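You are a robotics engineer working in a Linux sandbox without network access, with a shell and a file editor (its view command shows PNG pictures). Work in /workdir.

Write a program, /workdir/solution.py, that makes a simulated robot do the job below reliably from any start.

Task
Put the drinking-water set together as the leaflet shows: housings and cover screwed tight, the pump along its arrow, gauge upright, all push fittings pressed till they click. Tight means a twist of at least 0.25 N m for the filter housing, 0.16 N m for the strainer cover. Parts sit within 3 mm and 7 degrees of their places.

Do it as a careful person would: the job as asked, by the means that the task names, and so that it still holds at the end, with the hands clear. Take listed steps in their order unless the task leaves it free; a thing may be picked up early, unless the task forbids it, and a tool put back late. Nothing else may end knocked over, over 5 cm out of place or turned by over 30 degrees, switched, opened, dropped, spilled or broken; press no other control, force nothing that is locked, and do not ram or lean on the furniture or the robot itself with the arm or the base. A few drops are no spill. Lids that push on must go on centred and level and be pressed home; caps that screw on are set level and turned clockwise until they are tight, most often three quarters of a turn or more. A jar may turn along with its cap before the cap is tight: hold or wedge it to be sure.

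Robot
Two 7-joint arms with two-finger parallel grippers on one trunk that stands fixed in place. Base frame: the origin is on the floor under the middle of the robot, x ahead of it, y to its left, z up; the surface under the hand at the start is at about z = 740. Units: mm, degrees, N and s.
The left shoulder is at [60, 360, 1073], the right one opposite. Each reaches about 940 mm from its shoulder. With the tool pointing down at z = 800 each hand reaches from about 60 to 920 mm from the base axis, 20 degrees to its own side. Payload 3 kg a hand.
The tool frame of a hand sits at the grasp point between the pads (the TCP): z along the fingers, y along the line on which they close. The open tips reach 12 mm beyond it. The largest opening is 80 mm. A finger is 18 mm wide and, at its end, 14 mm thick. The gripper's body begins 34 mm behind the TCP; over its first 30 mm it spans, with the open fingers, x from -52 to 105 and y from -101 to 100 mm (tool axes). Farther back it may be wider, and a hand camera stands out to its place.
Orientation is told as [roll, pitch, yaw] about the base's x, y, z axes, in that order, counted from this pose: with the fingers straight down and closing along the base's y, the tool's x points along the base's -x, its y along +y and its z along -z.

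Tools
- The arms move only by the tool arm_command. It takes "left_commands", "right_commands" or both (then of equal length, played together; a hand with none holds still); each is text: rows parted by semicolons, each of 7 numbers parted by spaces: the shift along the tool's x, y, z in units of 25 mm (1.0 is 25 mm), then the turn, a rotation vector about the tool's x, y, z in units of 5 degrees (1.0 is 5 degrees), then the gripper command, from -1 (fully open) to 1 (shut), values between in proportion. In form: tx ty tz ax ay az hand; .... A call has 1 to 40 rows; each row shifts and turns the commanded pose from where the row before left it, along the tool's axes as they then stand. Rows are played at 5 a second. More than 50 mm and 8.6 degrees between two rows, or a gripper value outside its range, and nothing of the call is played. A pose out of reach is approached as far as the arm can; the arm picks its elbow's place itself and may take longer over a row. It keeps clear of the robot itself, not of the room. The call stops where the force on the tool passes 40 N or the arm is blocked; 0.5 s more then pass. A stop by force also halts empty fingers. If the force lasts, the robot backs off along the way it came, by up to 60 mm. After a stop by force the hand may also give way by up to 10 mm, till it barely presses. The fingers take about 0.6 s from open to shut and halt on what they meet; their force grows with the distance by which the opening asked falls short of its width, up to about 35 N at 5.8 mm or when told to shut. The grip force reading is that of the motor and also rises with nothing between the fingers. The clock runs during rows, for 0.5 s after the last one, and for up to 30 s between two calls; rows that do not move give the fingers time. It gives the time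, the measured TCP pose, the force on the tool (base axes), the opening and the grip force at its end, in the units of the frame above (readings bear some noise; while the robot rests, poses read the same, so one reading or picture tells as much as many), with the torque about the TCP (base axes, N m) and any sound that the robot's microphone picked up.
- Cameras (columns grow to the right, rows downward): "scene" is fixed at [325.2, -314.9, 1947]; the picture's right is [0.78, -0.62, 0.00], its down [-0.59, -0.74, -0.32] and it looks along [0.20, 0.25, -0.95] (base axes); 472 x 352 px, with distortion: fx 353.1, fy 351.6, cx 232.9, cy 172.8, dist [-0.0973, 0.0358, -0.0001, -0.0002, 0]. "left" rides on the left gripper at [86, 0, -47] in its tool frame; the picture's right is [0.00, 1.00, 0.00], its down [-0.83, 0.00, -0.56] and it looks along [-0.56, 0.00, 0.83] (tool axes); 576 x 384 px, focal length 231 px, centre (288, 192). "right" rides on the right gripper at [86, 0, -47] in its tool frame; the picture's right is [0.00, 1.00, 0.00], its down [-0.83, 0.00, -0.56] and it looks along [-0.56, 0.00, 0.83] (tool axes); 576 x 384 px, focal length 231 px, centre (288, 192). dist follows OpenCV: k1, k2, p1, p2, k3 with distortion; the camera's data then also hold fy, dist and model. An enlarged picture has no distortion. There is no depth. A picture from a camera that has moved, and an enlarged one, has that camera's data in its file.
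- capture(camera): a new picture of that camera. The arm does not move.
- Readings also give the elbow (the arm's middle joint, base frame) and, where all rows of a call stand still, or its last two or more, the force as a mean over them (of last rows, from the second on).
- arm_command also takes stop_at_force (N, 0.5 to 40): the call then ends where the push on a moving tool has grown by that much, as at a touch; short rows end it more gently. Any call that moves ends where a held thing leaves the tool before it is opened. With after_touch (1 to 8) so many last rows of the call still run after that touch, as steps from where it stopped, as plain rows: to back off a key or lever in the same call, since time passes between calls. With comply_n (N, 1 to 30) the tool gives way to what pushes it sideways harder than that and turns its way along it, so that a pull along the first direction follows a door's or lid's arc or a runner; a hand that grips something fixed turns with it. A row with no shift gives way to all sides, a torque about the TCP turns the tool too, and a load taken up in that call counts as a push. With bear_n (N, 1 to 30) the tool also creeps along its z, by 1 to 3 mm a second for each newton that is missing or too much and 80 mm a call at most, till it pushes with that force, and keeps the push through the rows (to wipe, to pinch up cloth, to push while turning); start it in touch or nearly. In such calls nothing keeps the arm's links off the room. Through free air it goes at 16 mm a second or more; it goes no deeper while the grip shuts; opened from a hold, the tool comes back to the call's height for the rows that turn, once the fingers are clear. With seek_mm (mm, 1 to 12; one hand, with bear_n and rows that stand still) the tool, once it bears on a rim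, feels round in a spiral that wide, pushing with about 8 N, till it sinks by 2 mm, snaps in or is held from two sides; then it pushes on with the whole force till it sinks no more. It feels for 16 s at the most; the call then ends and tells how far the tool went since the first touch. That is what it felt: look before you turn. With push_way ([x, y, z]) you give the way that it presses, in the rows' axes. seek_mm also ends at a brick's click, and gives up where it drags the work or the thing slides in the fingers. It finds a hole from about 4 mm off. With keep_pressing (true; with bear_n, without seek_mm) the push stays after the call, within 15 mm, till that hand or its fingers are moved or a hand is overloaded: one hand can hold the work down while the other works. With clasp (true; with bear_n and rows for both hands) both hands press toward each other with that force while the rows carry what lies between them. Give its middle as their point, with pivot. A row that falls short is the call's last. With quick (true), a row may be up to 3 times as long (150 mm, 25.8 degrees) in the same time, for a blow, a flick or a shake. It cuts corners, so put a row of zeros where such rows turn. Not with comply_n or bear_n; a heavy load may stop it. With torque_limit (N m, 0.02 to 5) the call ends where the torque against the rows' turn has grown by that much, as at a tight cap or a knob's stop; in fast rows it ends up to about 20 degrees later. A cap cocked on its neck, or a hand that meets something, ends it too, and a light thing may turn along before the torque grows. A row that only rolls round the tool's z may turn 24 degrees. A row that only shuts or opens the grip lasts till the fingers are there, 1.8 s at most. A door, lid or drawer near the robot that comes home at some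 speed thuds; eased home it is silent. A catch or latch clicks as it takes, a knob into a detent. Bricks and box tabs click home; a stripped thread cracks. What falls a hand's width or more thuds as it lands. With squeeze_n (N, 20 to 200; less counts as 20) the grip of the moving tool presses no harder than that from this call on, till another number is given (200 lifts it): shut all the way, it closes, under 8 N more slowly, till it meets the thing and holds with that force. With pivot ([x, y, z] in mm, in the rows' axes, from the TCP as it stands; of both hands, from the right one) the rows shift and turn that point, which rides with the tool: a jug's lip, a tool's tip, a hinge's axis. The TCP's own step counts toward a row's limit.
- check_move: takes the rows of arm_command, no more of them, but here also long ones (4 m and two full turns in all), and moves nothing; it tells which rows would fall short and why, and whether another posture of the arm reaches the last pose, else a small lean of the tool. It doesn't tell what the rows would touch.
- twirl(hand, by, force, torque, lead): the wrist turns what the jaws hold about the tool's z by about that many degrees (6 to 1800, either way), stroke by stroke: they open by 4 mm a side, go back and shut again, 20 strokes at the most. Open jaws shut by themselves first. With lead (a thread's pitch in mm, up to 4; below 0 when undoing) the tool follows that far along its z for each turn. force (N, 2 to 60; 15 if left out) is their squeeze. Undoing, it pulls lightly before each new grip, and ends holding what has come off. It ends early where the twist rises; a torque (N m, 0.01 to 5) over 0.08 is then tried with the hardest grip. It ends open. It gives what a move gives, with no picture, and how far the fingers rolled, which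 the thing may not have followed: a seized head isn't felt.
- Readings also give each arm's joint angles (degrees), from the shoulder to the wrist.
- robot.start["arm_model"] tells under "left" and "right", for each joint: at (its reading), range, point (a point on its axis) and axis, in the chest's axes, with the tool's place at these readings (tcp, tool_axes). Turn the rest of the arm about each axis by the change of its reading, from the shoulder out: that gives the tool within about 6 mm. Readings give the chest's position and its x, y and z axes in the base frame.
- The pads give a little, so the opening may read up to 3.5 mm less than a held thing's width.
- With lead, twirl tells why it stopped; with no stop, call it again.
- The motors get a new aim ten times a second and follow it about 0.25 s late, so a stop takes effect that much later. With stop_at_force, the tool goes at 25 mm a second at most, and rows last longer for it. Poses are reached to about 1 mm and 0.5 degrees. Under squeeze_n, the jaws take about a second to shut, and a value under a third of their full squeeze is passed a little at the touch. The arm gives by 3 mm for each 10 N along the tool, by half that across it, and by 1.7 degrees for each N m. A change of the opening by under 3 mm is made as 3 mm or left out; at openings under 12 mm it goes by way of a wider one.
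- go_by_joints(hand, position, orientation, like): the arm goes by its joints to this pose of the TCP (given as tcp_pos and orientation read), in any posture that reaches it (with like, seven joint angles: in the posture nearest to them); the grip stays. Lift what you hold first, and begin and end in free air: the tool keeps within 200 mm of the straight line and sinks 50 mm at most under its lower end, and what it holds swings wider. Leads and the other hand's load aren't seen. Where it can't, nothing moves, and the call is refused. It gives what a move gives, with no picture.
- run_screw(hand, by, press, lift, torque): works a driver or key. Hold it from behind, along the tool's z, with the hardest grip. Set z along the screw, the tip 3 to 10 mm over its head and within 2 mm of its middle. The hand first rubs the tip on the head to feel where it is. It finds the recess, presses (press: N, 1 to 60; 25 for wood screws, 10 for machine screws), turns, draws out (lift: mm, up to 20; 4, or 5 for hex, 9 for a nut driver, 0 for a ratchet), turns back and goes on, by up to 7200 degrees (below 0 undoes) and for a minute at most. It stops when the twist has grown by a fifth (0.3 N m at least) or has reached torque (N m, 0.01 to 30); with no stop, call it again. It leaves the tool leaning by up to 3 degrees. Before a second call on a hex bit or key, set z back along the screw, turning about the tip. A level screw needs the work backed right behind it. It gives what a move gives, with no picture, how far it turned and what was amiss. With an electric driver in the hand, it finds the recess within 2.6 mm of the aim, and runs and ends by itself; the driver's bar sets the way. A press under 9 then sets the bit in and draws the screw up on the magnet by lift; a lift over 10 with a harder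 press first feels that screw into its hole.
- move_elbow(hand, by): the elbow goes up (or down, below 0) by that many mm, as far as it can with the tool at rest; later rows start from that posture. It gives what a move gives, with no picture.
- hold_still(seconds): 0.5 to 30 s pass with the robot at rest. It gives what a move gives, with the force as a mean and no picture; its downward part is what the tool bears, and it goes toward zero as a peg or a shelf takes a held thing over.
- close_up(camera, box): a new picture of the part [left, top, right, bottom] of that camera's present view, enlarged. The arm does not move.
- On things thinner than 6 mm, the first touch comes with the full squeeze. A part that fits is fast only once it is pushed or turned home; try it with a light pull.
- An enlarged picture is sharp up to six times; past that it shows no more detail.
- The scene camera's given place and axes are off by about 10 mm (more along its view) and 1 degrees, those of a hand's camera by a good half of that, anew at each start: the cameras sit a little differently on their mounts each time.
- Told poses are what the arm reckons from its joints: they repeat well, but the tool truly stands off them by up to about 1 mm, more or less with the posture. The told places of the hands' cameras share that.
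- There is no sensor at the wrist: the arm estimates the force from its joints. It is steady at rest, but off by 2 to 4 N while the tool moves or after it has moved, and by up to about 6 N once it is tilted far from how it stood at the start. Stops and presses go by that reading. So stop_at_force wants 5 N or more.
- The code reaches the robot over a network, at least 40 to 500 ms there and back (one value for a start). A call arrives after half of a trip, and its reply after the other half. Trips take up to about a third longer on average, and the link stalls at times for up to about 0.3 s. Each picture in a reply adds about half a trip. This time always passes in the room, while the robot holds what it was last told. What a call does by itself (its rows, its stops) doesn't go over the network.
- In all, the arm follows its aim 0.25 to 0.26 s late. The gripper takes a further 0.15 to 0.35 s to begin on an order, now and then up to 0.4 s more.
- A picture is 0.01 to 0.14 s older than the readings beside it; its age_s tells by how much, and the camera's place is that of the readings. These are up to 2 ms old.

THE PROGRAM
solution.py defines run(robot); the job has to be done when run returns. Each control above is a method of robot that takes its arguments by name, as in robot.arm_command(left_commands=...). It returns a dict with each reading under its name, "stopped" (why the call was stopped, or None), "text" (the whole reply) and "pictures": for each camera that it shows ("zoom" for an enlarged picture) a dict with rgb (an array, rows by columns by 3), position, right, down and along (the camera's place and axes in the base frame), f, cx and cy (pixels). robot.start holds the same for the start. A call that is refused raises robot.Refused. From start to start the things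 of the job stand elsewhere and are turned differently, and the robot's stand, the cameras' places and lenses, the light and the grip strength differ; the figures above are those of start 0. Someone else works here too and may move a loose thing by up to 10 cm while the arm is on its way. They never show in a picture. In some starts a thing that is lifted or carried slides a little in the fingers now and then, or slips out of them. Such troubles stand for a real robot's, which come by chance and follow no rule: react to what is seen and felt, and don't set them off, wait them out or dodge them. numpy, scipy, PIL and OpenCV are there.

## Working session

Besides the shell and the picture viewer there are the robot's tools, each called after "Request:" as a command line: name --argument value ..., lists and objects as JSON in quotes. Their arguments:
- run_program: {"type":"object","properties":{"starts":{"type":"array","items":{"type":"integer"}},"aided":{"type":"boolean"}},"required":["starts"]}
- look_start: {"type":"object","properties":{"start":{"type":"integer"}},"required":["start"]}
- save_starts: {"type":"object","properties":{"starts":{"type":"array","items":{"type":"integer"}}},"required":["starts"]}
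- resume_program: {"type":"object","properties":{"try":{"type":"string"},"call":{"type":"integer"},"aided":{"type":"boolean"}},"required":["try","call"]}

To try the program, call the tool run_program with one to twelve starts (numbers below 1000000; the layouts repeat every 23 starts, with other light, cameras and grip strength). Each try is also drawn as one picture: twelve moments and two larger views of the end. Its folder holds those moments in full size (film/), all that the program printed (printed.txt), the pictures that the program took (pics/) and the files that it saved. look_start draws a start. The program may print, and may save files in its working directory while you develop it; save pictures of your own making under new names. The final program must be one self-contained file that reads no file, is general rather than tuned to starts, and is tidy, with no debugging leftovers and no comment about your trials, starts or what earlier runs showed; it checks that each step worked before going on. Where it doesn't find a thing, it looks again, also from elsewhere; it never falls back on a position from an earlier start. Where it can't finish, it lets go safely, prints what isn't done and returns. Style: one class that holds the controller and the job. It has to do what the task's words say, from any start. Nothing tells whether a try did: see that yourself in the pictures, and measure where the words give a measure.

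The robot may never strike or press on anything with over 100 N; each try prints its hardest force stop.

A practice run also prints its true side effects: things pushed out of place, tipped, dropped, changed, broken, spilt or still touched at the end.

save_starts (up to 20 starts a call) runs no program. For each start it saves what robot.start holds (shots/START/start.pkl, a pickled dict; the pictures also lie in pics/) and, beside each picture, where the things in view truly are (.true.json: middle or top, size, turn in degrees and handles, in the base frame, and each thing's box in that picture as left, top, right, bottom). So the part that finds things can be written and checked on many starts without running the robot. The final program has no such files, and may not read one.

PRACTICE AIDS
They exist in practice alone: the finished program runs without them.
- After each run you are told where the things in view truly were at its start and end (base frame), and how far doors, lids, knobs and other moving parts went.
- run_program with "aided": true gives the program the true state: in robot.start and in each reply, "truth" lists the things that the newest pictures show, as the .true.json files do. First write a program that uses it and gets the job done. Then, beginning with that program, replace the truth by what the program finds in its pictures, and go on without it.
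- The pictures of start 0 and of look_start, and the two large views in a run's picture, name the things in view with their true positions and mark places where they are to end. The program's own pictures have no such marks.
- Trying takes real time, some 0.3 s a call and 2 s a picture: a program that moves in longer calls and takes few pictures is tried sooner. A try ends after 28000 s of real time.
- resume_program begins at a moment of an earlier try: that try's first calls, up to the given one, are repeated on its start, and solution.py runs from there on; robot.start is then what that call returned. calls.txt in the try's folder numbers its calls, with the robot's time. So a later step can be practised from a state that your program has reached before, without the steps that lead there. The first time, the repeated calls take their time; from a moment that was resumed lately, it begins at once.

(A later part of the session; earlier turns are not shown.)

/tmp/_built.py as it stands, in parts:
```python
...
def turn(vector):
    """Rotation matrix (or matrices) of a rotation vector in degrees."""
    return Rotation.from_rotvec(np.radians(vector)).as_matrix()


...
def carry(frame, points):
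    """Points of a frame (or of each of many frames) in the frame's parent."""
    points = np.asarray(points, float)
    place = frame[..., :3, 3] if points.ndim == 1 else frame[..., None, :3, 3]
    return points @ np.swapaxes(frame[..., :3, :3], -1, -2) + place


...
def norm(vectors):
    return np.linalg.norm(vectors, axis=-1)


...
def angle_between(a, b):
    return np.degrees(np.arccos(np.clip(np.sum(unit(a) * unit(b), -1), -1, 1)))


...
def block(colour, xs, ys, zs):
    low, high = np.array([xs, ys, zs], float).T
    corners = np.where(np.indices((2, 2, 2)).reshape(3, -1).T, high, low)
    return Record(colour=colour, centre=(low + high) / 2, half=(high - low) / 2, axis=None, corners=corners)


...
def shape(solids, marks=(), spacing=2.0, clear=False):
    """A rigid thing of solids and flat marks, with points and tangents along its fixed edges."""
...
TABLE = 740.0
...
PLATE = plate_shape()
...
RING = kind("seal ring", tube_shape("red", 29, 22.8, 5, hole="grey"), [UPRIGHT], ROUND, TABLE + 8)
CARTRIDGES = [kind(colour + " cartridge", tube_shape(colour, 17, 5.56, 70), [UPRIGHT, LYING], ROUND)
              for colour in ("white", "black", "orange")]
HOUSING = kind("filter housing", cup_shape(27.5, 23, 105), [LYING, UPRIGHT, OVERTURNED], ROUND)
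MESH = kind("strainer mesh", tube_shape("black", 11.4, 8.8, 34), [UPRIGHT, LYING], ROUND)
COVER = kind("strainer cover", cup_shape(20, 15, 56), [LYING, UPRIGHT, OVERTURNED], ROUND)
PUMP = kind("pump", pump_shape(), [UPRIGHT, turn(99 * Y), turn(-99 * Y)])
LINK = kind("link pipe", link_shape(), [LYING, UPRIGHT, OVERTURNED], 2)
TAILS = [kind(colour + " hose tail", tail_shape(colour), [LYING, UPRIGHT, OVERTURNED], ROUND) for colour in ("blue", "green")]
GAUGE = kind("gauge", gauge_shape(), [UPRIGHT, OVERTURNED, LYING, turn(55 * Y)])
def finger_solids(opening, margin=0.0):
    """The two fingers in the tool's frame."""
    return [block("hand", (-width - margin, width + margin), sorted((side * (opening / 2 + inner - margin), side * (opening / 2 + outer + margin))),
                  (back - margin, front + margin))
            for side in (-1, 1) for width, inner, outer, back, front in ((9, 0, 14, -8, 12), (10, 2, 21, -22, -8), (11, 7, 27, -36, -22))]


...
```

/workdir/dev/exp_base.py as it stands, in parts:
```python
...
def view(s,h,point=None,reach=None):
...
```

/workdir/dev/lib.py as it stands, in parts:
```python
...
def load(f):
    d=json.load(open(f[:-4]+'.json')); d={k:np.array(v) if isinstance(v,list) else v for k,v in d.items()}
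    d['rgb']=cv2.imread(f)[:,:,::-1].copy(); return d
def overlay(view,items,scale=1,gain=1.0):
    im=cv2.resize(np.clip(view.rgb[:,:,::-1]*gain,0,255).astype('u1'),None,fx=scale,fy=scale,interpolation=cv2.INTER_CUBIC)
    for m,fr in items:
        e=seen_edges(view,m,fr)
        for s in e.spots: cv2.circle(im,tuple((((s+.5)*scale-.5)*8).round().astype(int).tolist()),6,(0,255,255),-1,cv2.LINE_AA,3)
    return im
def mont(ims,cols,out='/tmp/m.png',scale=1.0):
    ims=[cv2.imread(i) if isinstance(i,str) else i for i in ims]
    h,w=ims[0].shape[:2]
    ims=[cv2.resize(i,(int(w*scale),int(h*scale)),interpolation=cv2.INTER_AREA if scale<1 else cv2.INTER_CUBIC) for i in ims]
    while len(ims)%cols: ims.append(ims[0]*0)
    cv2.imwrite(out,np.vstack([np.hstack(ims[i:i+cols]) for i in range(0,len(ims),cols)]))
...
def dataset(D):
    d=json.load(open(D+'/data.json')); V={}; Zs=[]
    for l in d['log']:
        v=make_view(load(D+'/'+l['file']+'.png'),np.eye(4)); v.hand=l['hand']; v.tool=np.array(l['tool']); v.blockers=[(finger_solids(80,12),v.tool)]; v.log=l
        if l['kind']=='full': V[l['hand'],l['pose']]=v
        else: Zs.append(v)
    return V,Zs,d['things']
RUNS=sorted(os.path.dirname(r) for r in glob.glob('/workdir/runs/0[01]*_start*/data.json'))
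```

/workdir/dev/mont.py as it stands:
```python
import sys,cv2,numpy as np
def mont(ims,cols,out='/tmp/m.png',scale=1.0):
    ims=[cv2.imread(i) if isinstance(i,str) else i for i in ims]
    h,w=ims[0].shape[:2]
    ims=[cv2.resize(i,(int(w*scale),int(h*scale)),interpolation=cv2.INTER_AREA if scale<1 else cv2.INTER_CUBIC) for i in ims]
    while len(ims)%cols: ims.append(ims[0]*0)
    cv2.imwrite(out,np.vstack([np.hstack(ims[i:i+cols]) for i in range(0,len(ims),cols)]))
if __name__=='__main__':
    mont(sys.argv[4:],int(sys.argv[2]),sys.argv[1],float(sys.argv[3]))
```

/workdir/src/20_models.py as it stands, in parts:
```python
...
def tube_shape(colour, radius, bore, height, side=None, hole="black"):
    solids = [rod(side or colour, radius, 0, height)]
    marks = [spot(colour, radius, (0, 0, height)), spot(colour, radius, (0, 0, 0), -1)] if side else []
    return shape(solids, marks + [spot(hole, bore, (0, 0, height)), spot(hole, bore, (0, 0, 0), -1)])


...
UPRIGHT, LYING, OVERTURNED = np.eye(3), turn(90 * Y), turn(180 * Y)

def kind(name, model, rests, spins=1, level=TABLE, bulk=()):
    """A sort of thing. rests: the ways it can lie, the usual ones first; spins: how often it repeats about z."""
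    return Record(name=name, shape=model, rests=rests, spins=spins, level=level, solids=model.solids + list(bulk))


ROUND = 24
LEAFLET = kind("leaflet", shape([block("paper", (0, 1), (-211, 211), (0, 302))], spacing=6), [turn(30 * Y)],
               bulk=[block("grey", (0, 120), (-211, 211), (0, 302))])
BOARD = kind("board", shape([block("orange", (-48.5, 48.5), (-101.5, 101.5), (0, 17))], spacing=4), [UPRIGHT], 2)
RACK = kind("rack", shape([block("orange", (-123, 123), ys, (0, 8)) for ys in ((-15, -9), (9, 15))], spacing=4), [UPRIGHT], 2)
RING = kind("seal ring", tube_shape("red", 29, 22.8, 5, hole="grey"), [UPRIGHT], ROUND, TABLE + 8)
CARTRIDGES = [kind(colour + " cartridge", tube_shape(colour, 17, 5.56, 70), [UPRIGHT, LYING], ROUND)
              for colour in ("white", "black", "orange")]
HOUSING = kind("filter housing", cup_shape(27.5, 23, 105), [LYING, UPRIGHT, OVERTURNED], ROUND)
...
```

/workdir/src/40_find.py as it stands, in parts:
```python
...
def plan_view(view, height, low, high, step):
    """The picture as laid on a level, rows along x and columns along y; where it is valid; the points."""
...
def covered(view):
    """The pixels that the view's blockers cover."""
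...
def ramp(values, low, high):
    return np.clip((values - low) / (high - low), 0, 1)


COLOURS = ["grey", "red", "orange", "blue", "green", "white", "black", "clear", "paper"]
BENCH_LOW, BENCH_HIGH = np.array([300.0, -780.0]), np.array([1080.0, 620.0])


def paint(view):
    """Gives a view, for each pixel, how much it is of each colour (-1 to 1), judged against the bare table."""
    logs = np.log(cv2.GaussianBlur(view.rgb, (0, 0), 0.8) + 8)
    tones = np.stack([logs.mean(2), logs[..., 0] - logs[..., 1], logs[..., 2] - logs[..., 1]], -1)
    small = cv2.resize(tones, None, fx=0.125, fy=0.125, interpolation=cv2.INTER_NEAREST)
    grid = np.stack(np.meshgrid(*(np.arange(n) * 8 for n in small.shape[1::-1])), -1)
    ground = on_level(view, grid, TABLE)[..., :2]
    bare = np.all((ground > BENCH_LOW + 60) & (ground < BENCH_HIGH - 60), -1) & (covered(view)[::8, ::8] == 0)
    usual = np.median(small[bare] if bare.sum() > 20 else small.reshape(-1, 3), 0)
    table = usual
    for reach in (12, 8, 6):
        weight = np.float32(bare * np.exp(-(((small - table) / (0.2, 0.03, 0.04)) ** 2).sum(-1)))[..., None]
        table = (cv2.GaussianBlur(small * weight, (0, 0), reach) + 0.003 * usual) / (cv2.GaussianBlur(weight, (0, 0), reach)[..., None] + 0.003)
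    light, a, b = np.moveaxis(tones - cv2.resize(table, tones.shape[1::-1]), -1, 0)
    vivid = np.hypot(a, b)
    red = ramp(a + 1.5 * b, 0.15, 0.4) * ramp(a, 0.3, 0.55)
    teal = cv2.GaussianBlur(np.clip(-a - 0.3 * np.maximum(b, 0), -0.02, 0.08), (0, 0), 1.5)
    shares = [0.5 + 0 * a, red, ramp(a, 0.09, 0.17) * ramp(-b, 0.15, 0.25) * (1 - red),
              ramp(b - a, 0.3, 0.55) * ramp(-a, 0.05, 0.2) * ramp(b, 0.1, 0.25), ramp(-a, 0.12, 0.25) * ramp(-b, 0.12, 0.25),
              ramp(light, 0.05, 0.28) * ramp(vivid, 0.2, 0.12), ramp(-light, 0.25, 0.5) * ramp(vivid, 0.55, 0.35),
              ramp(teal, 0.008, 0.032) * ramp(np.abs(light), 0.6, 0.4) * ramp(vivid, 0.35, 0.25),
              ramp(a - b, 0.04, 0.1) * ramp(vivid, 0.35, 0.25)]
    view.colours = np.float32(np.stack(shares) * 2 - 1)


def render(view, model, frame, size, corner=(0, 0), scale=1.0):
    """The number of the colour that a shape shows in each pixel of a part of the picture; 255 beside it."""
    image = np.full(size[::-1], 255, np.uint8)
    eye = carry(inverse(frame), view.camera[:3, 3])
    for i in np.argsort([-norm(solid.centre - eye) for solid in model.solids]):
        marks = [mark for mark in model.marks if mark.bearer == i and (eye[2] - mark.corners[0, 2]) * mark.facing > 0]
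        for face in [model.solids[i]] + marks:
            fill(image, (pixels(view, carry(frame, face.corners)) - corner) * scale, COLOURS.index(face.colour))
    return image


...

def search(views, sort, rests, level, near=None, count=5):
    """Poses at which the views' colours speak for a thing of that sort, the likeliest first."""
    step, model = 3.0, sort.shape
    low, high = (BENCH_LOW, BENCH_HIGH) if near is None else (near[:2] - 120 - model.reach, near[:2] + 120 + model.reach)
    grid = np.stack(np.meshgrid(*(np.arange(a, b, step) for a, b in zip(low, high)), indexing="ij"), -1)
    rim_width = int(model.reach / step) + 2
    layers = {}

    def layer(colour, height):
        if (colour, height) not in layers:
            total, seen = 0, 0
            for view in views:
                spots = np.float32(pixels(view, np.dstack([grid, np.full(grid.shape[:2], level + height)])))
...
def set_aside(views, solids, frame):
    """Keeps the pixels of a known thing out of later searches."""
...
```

```bash
cd /workdir
python3 dev/mont.py /tmp/m.png 6 0.62 $(for i in $(seq 0 22); do echo shots/$i/pics/000_scene.png; done); python3 - <<'EOF'
import json,glob,numpy as np
for i in range(23):
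    T={}
    for f in glob.glob('/workdir/shots/%d/pics/*.true.json'%i):
        d=json.load(open(f))
        for t in (d['things'] if isinstance(d,dict) else d): T[t['name'],tuple(t['centre'])]=t
    R=[c for n,c in T if n=='seal ring']
    print(i,[(int(c[0]),int(c[1]),int(min(np.hypot(c[0]-60,c[1]-s) for s in (360,-360)))) for c in R])
EOF
```

```text
0 [(522, 329, 463), (612, 319, 553), (701, 309, 643)]
1 [(564, 360, 504), (651, 338, 591), (738, 315, 679)]
2 [(632, 368, 572), (721, 377, 661), (811, 386, 751)]
3 [(504, 277, 451), (593, 270, 540), (683, 264, 630)]
4 [(617, 395, 558), (707, 401, 648), (797, 407, 738)]
5 [(567, 483, 521), (657, 472, 607), (746, 461, 693)]
6 [(586, 433, 531), (673, 409, 614), (760, 386, 700)]
7 [(583, 380, 523), (673, 386, 613), (763, 393, 703)]
8 [(681, 264, 628), (770, 278, 714), (859, 293, 801)]
9 [(502, 344, 442), (592, 353, 532), (681, 362, 621)]
10 [(573, 207, 535), (659, 180, 625), (745, 154, 715)]
11 [(503, 308, 446), (593, 303, 536), (683, 299, 625)]
12 [(638, 411, 580), (727, 397, 668), (816, 383, 756)]
13 [(550, 354, 490), (630, 394, 571), (711, 435, 655)]
14 [(501, 312, 443), (586, 342, 526), (671, 372, 611)]
15 [(597, 455, 545), (685, 475, 635), (773, 494, 725)]
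16 [(565, 355, 505), (655, 355, 595), (745, 355, 685)]
17 [(557, 268, 505), (646, 260, 594), (736, 252, 684)]
18 [(529, 300, 472), (617, 279, 562), (704, 258, 652)]
19 [(575, 188, 542), (665, 182, 630), (755, 177, 718)]
20 [(598, 443, 544), (687, 430, 630), (776, 416, 718)]
21 [(566, 323, 507), (656, 316, 597), (746, 309, 687)]
22 [(569, 282, 514), (658, 268, 605), (747, 254, 695)]
```

View /tmp/m.png

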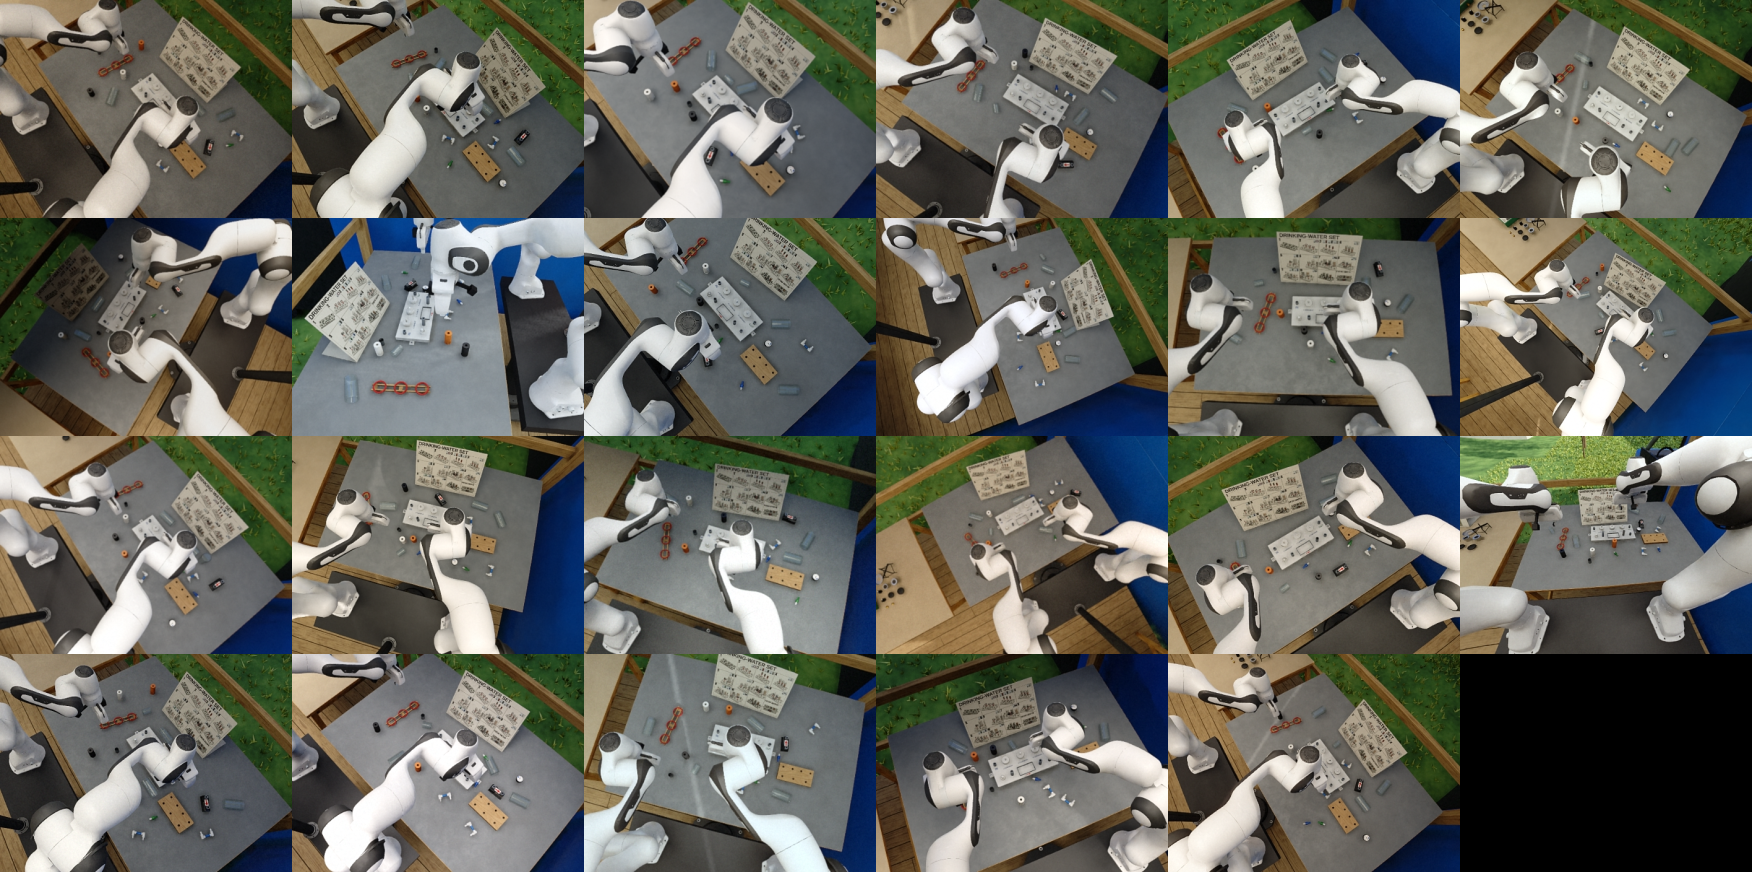

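```bash
cd /workdir && cat > /tmp/t11.py <<'EOF'
import sys; sys.path.insert(0,'/workdir/dev')
from lib import *
import re
src=open('/workdir/src/40_find.py').read()
a=src.index('def paint'); b=src.index('def render')
exec(src[a:b].replace("    vivid =","    view.lab=np.dstack([light,a,b])\n    vivid ="))
cal=pickle.load(open('/workdir/dev/cal.pkl','rb')); gt=pickle.load(open('/workdir/dev/gt.pkl','rb'))
KINDS=[RING,*CARTRIDGES,HOUSING,MESH,COVER,PUMP,LINK,*TAILS,GAUGE]
S={}; plans=[]
for D in RUNS:
    V,Zs,T=dataset(D)
    vs=[v for k,v in V.items() if k[1]<=(3 if k[0]=='right' else 2)]
    tot=0;cnt=0
    for v in vs:
        v.camera=v.told@cal[D,v.hand][1]; v.blockers=[(finger_solids(80,3),v.tool),(PLATE.solids,cal[D,'right'][0])]; paint(v)
        for n,f,s in gt[D]:
            k=[k for k in KINDS if k.name.split()[-1] in n and k.name.split()[0] in n]
            if not k: continue
            k=k[0]; L=render(v,k.shape,f,np.array(v.rgb.shape[1::-1]))
            for c in np.unique(L):
                if c in (0,255): continue
                m=cv2.erode(np.uint8((L==c)&(covered(v)==0)),np.ones((2,2)))>0
                S.setdefault((k.name,COLOURS[c]),[]).append(v.lab[m])
        p,valid,_=plan_view(v,TABLE,(200,-900),(1250,800),5); tot=tot+p*valid[...,None]; cnt=cnt+valid
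    plans.append(np.uint8(tot/np.maximum(cnt,1)[...,None])[::-1,::-1,::-1].copy())
    print(D[-8:],cal[D,'right'][0][:3,3].round(),len(gt[D]))
for k,x in S.items():
    x=np.vstack(x); print(k,len(x),*[np.percentile(x[:,i],[10,50,90]) for i in range(3)])
mont(plans,4,scale=1.3)
EOF
python3 /tmp/t11.py
```

```text
9_start1 [ 670. -101.  764.] 16
_start12 [669. -50. 763.] 16
_start13 [669. -50. 763.] 16
_start18 [670. -50. 763.] 17
0_start2 [670. -50. 763.] 16
_start20 [670.   0. 763.] 16
_start22 [ 720. -149.  762.] 16
0_start3 [ 670. -150.  763.] 17
0_start5 [670.  50. 763.] 17
0_start6 [719.   0. 763.] 17
0_start7 [670. -50. 763.] 16
('white cartridge', 'white') 36380 [-0.16  0.22  0.61] [0.   0.02 0.04] [-0.06 -0.02  0.01]
('white cartridge', 'black') 1565 [-1.06 -0.26  0.34] [0.02 0.04 0.09] [-0.16 -0.07 -0.02]
('orange cartridge', 'orange') 29250 [-1.12 -0.62  0.01] [0.37 0.62 0.86] [-1.03 -0.75 -0.32]
('filter housing', 'clear') 302632 [-0.23 -0.03  0.15] [-0.09 -0.05 -0.01] [-0.03 -0.    0.07]
('pump', 'red') 3000 [-0.35  0.23  0.52] [0.09 0.35 0.99] [-0.09 -0.05 -0.01]
('pump', 'white') 1658 [0.02 0.4  0.52] [-0.01  0.04  0.12] [-0.06 -0.03  0.01]
('pump', 'black') 36419 [-2.03 -1.37 -0.46] [-0.04  0.01  0.06] [-0.07 -0.01  0.08]
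('link pipe', 'blue') 6294 [-0.63 -0.25 -0.01] [-0.84 -0.47 -0.17] [0.24 0.41 0.54]
('link pipe', 'white') 34383 [-0.02  0.39  0.54] [-0.01  0.01  0.03] [-0.04 -0.01  0.02]
('blue hose tail', 'blue') 7729 [-1.08 -0.49 -0.13] [-0.82 -0.41 -0.12] [0.29 0.57 0.81]
('blue hose tail', 'white') 1591 [-0.11  0.32  0.49] [-0.01  0.01  0.03] [-0.02 -0.    0.03]
('green hose tail', 'green') 6221 [-1.07 -0.58 -0.24] [-1.01 -0.64 -0.25] [-0.85 -0.58 -0.24]
('green hose tail', 'white') 1149 [-0.08  0.33  0.48] [-0.03  0.01  0.03] [-0.05 -0.01  0.02]
('seal ring', 'red') 37063 [-0.87 -0.6  -0.28] [0.61 1.11 1.37] [-0.31 -0.11 -0.02]
('black cartridge', 'black') 34509 [-2.1  -1.35 -0.45] [-0.04  0.02  0.07] [-0.06 -0.    0.13]
('strainer mesh', 'black') 13424 [-1.83 -0.89 -0.47] [-0.07 -0.02  0.02] [-0.03  0.01  0.1 ]
('strainer cover', 'clear') 39859 [-0.2  -0.04  0.12] [-0.07 -0.04 -0.01] [-0.02  0.    0.06]
('orange cartridge', 'black') 1221 [-2.1  -1.2  -0.35] [0.53 0.81 1.14] [-0.96 -0.69 -0.26]
('gauge', 'blue') 139 [0.13 0.32 0.45] [-0.08 -0.03 -0.01] [0.07 0.13 0.23]
('gauge', 'white') 2511 [0.24 0.57 0.69] [-0.01  0.02  0.04] [-0.04 -0.    0.04]
('gauge', 'black') 2123 [-2.05 -1.58 -0.4 ] [-0.04  0.02  0.08] [-0.07  0.    0.08]
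```

View /tmp/m.png

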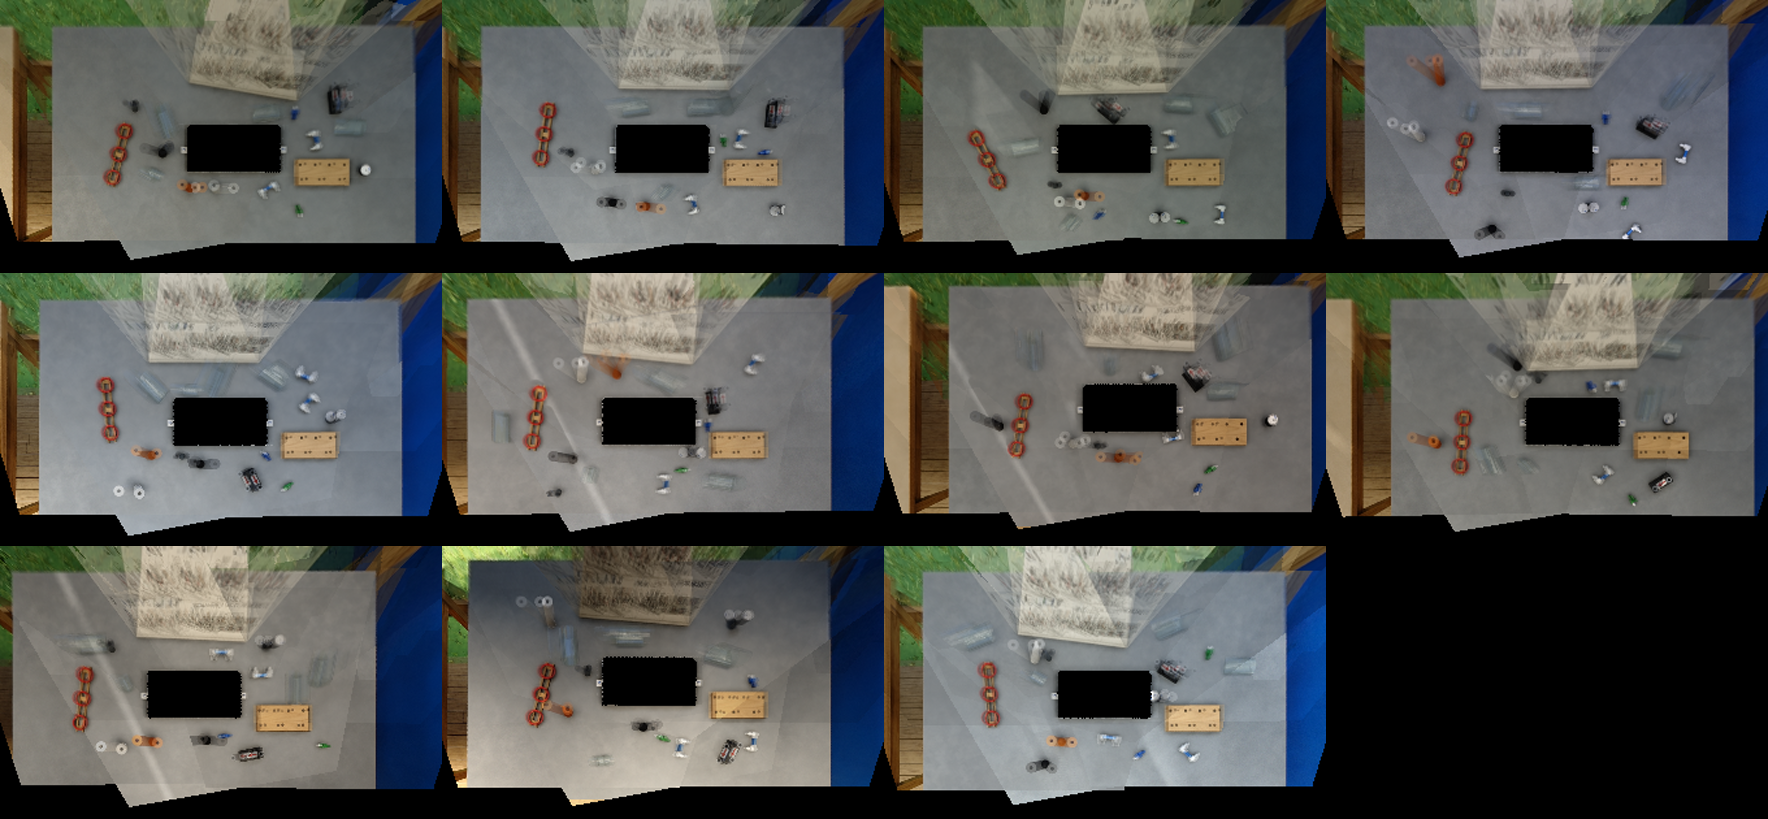

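```bash
cd /workdir && python3 - <<'EOF'
s=open('src/40_find.py').read()
s=s.replace('''COLOURS = ["grey", "red", "orange", "blue", "green", "white", "black", "clear", "paper"]
BENCH_LOW, BENCH_HIGH = np.array([300.0, -780.0]), np.array([1080.0, 620.0])


def paint(view):
''','''COLOURS = ["grey", "red", "orange", "wood", "blue", "green", "white", "black", "clear", "paper"]


def paint(view, bench):
''')
s=s.replace('''    bare = np.all((ground > BENCH_LOW + 60) & (ground < BENCH_HIGH - 60), -1) & (covered(view)[::8, ::8] == 0)
''','''    over = np.all((ground > bench[0]) & (ground < bench[1]), -1)
    view.free = (cv2.resize(np.uint8(over), tones.shape[1::-1], interpolation=cv2.INTER_NEAREST) > 0) & (covered(view) == 0)
    bare = view.free[::8, ::8]
''')
s=s.replace('''    shares = [0.5 + 0 * a, red, ramp(a, 0.09, 0.17) * ramp(-b, 0.15, 0.25) * (1 - red),
''','''    shares = [0.5 + 0 * a, red, ramp(a, 0.2, 0.42) * ramp(-b, 0.15, 0.35) * (1 - red), ramp(a, 0.09, 0.17) * ramp(-b, 0.15, 0.25) * (1 - red),
''')
s=s.replace('''def search(views, sort, rests, level, near=None, count=5):''','''def search(views, sort, rests, level, area, count=5):''')
s=s.replace('''    low, high = (BENCH_LOW, BENCH_HIGH) if near is None else (near[:2] - 120 - model.reach, near[:2] + 120 + model.reach)
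    grid = np.stack(np.meshgrid(*(np.arange(a, b, step) for a, b in zip(low, high)), indexing="ij"), -1)''','''    grid = np.stack(np.meshgrid(*(np.arange(a, b, step) for a, b in zip(*area)), indexing="ij"), -1)''')
open('src/40_find.py','w').write(s)
s=open('src/20_models.py').read()
s=s.replace('block("orange"','block("wood"')
s=s.replace('''LEAFLET = kind("leaflet", shape([block("paper", (0, 1), (-211, 211), (0, 302))], spacing=6), [turn(30 * Y)],
               bulk=[block("grey", (0, 120), (-211, 211), (0, 302))])''','''LEAFLET = kind("leaflet", shape([block("paper", (0, 1), (-211, 211), (0, 302))], spacing=6), [turn(30 * Y)],
               solids=[block("paper", (0, 6 + z / 8), (-211, 211), (z, z + 21.6)) for z in np.arange(14) * 21.6])''')
s=s.replace('''def kind(name, model, rests, spins=1, level=TABLE, bulk=()):''','''def kind(name, model, rests, spins=1, level=TABLE, solids=None):''').replace("solids=model.solids + list(bulk))","solids=solids or model.solids)")
s=s.replace('''CARTRIDGES = [kind(colour + " cartridge", tube_shape(colour, 17, 5.56, 70), [UPRIGHT, LYING], ROUND)
              for colour in ("white", "black", "orange")]''','''CARTRIDGES = [kind(colour + " cartridge", tube_shape(colour, 17, 5.56, 70, side), [UPRIGHT, LYING], ROUND)
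              for colour, side in (("white", "grey"), ("black", None), ("orange", None))]''')
open('src/20_models.py','w').write(s)
EOF
cat > /tmp/t9.py <<'EOF'
import sys; sys.path.insert(0,'/workdir/dev')
from lib import *
cal=pickle.load(open('/workdir/dev/cal.pkl','rb')); gt=pickle.load(open('/workdir/dev/gt.pkl','rb'))
ORDER=[LEAFLET,BOARD,RING,RING,RING,RACK,PUMP,CARTRIDGES[1],CARTRIDGES[2],LINK,LINK,*TAILS,GAUGE,CARTRIDGES[0],MESH,HOUSING,HOUSING,HOUSING,COVER]
ims=[]; W={}
for D in [RUNS[int(i)] for i in sys.argv[1:]] or RUNS:
    V,Zs,T=dataset(D); t0=time.time(); P=cal[D,'right'][0]; bench=P[:2,3]+np.array([[-410,-690],[470,690]])
    vs=[v for k,v in V.items() if k[1]<=(3 if k[0]=='right' else 2)]
    for v in vs:
        v.camera=v.told@cal[D,v.hand][1]; v.blockers=[(finger_solids(80,3),v.tool),(PLATE.solids,P)]; paint(v,bench)
    items=[]; line=''; W[D]=[]
    for k in ORDER:
        t=time.time(); hits=search(vs,k,k.rests[:2 if k.shape.clear else 1],k.level,bench)
        if not hits: print(D,k.name,'none'); continue
        h=hits[0]; c=carry(h.frame,k.shape.middle)
        G=[f for n,f,s in gt[D] if k.name.split()[-1] in n and (k.name.split()[0] in n)]
        e=''
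        if G:
            g=min(G,key=lambda f:norm(carry(f,k.shape.middle)-c)); d=norm(carry(g,k.shape.middle)-c); an=max(angle_between(g[:3,2],h.frame[:3,2]),angle_between(g[:3,0],h.frame[:3,0]) if k.spins==1 else 0)
            if k.shape.clear: an=min(an,180-an)
            e='%.0f/%.0f'%(d,an)+('!!!' if d>6 or an>12 else '')
        far=[x for x in hits if norm(carry(x.frame,k.shape.middle)-c)>30]
        line+='%s %s %.2f/%.1f|'%(k.name[:4]+k.name.split()[-1][:2],e if '!' in e else ('' if e else '?'),h.share,far[0].gain/h.gain if far else 0)
        set_aside(vs,k.solids,h.frame); items.append((k.shape,h.frame)); W[D].append((k.name,h.frame))
    print(D[-8:],'%.0fs'%(time.time()-t0),line,flush=True)
    pickle.dump(W[D],open('/tmp/found_%s.pkl'%D.split('_')[-1],'wb'))
    ims+=[overlay(V['right',0],items),overlay(V['right',2],items),overlay(V['left',0],items)]
EOF
(OMP_NUM_THREADS=1 python3 /tmp/t9.py 0 1 2 3 4 5 > /tmp/a.txt &  OMP_NUM_THREADS=1 python3 /tmp/t9.py 6 7 8 9 10 > /tmp/b.txt; wait); cat /tmp/a.txt /tmp/b.txt
```

```text
9_start1 10s leafle ? 0.88/0.9|boarbo ? 0.99/0.0|sealri  0.76/0.9|sealri  0.73/0.9|sealri  0.67/0.0|rackra ? 0.60/0.0|pumppu  0.52/0.0|blacca  0.89/0.0|oranca  0.48/0.0|linkpi  0.55/0.9|linkpi  0.54/0.5|blueta  0.48/0.4|greeta  0.71/0.6|gaugga ? 0.56/0.0|whitca  0.80/0.1|strame  0.77/0.4|filtho  0.88/0.9|filtho  0.91/0.7|filtho  0.61/0.5|straco  0.64/0.7|
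/workdir/runs/010_start12 gauge none
_start12 11s leafle ? 0.89/1.0|boarbo ? 0.95/0.0|sealri  0.69/0.9|sealri  0.66/0.9|sealri  0.61/0.0|rackra ? 0.63/0.2|pumppu 632/87!!! 0.42/0.4|blacca  0.67/0.0|oranca  0.54/0.0|linkpi 268/13!!! 0.84/0.7|linkpi 322/0!!! 0.71/0.9|blueta  0.58/0.3|greeta  0.61/0.6|whitca 697/0!!! 0.43/0.4|strame  0.78/0.9|filtho  0.64/0.9|filtho  0.71/0.9|filtho  0.48/0.0|straco  0.72/0.0|
/workdir/runs/010_start13 filter housing none
_start13 12s leafle ? 0.91/0.9|boarbo ? 0.97/0.0|sealri  0.78/1.0|sealri  0.77/0.9|sealri  0.69/0.0|rackra ? 0.74/0.0|pumppu 343/94!!! 0.58/0.4|blacca  0.86/0.0|oranca  0.62/0.0|linkpi 278/173!!! 0.87/0.8|linkpi 302/178!!! 0.89/0.9|blueta  0.49/0.3|greeta  0.58/0.6|gaugga ? 0.55/0.0|whitca 486/0!!! 0.33/0.0|strame  0.84/0.7|filtho  0.56/0.9|filtho  0.48/0.0|straco  0.55/0.3|
_start18 10s leafle ? 0.90/0.9|boarbo ? 0.97/0.0|sealri  0.78/1.0|sealri  0.80/0.9|sealri  0.70/0.0|rackra ? 0.66/0.0|pumppu  0.59/0.0|blacca  0.88/0.0|oranca  0.62/0.0|linkpi  0.63/0.8|linkpi 806/163!!! 0.65/1.0|blueta  0.56/0.4|greeta  0.68/0.4|gaugga 2/117!!! 0.51/0.0|whitca  0.75/0.3|strame  0.83/0.2|filtho  0.86/0.0|filtho  0.55/0.7|filtho  0.36/0.1|straco  0.76/0.0|
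0_start2 10s leafle ? 0.92/0.9|boarbo ? 0.97/0.0|sealri  0.73/1.0|sealri  0.72/0.8|sealri  0.69/0.0|rackra ? 0.58/0.0|pumppu  0.67/0.0|blacca  0.89/0.0|oranca  0.67/0.1|linkpi 398/66!!! 0.78/0.0|linkpi 415/73!!! 0.67/1.0|blueta  0.43/0.6|greeta  0.65/0.5|gaugga ? 0.56/0.0|whitca 505/0!!! 0.44/0.0|strame  0.85/0.7|filtho  0.72/0.9|filtho  0.65/0.4|filtho  0.28/0.5|straco  0.41/0.0|
/workdir/runs/010_start20 pump none
/workdir/runs/010_start20 gauge none
_start20 12s leafle ? 0.75/1.0|boarbo ? 0.94/0.0|sealri  0.71/0.9|sealri  0.64/0.9|sealri  0.59/0.0|rackra ? 0.51/0.0|blacca  0.76/0.4|oranca  0.67/0.0|linkpi 461/148!!! 0.85/0.6|linkpi 452/66!!! 0.71/1.0|blueta  0.44/0.5|greeta  0.48/0.8|whitca  0.70/0.2|strame  0.79/0.7|filtho  0.72/0.8|filtho  0.59/0.4|filtho  0.30/0.0|straco  0.56/0.0|
_start22 10s leafle ? 0.89/1.0|boarbo ? 0.97/0.0|sealri  0.77/0.9|sealri  0.72/0.9|sealri  0.72/0.0|rackra ? 0.65/0.0|pumppu  0.57/0.0|blacca  0.87/0.0|oranca  0.71/0.0|linkpi 147/115!!! 0.85/0.9|linkpi 137/121!!! 0.89/1.0|blueta  0.62/0.2|greeta  0.71/0.4|gaugga ? 0.60/0.2|whitca 403/0!!! 0.23/0.8|strame  0.85/0.4|filtho  0.78/0.8|filtho  0.77/0.7|filtho  0.55/0.0|straco  0.60/0.0|
0_start3 11s leafle ? 0.84/1.0|boarbo ? 0.99/0.6|sealri  0.78/0.9|sealri  0.76/1.0|sealri  0.70/0.0|rackra ? 0.66/0.0|pumppu 0/179!!! 0.61/0.1|blacca  0.77/0.2|oranca  0.62/0.0|linkpi  0.55/0.9|linkpi 128/180!!! 0.51/0.9|blueta  0.37/0.3|greeta  0.77/0.3|gaugga 390/105!!! 0.28/0.0|whitca 180/0!!! 0.46/1.0|strame  0.69/0.3|filtho  0.83/0.8|filtho  0.70/0.9|filtho  0.56/0.0|straco  0.59/0.0|
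/workdir/runs/010_start5 gauge none
0_start5 12s leafle ? 0.71/0.9|boarbo ? 0.94/0.0|sealri  0.66/1.0|sealri  0.71/0.9|sealri  0.71/0.0|rackra ? 0.55/0.4|pumppu  0.70/0.3|blacca  0.81/0.3|oranca  0.43/0.0|linkpi 90/2!!! 0.67/0.8|linkpi 81/1!!! 0.61/0.9|blueta  0.55/0.1|greeta  0.59/1.0|whitca 449/0!!! 0.32/1.0|strame  0.82/0.5|filtho  0.77/0.8|filtho 10/0!!! 0.59/0.7|filtho  0.42/0.0|straco  0.57/0.0|
/workdir/runs/010_start6 white cartridge none
0_start6 10s leafle ? 0.78/1.0|boarbo ? 0.84/0.0|sealri  0.78/0.9|sealri  0.76/1.0|sealri  0.77/0.0|rackra ? 0.62/0.0|pumppu 1091/165!!! 0.69/0.9|blacca 808/0!!! 0.71/0.9|oranca  0.67/0.0|linkpi  0.41/0.9|linkpi  0.36/0.6|blueta  0.53/0.7|greeta  0.58/0.7|gaugga 2/21!!! 0.41/0.1|strame 475/0!!! 0.79/0.9|filtho 295/82!!! 0.78/1.0|filtho 297/11!!! 0.80/0.0|filtho  0.77/1.0|straco 708/16!!! 0.89/1.0|
/workdir/runs/010_start7 gauge none
0_start7 11s leafle ? 0.89/1.0|boarbo ? 0.96/0.0|sealri  0.79/1.0|sealri  0.73/0.9|sealri  0.70/0.0|rackra ? 0.55/0.0|pumppu 107/101!!! 0.23/0.5|blacca  0.73/0.5|oranca  0.53/0.0|linkpi  0.50/0.8|linkpi 462/87!!! 0.75/0.8|blueta  0.59/0.2|greeta  0.62/0.5|whitca  0.65/0.3|strame  0.80/0.7|filtho  0.67/0.9|filtho  0.69/0.8|filtho  0.46/0.2|straco  0.50/0.4|
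```

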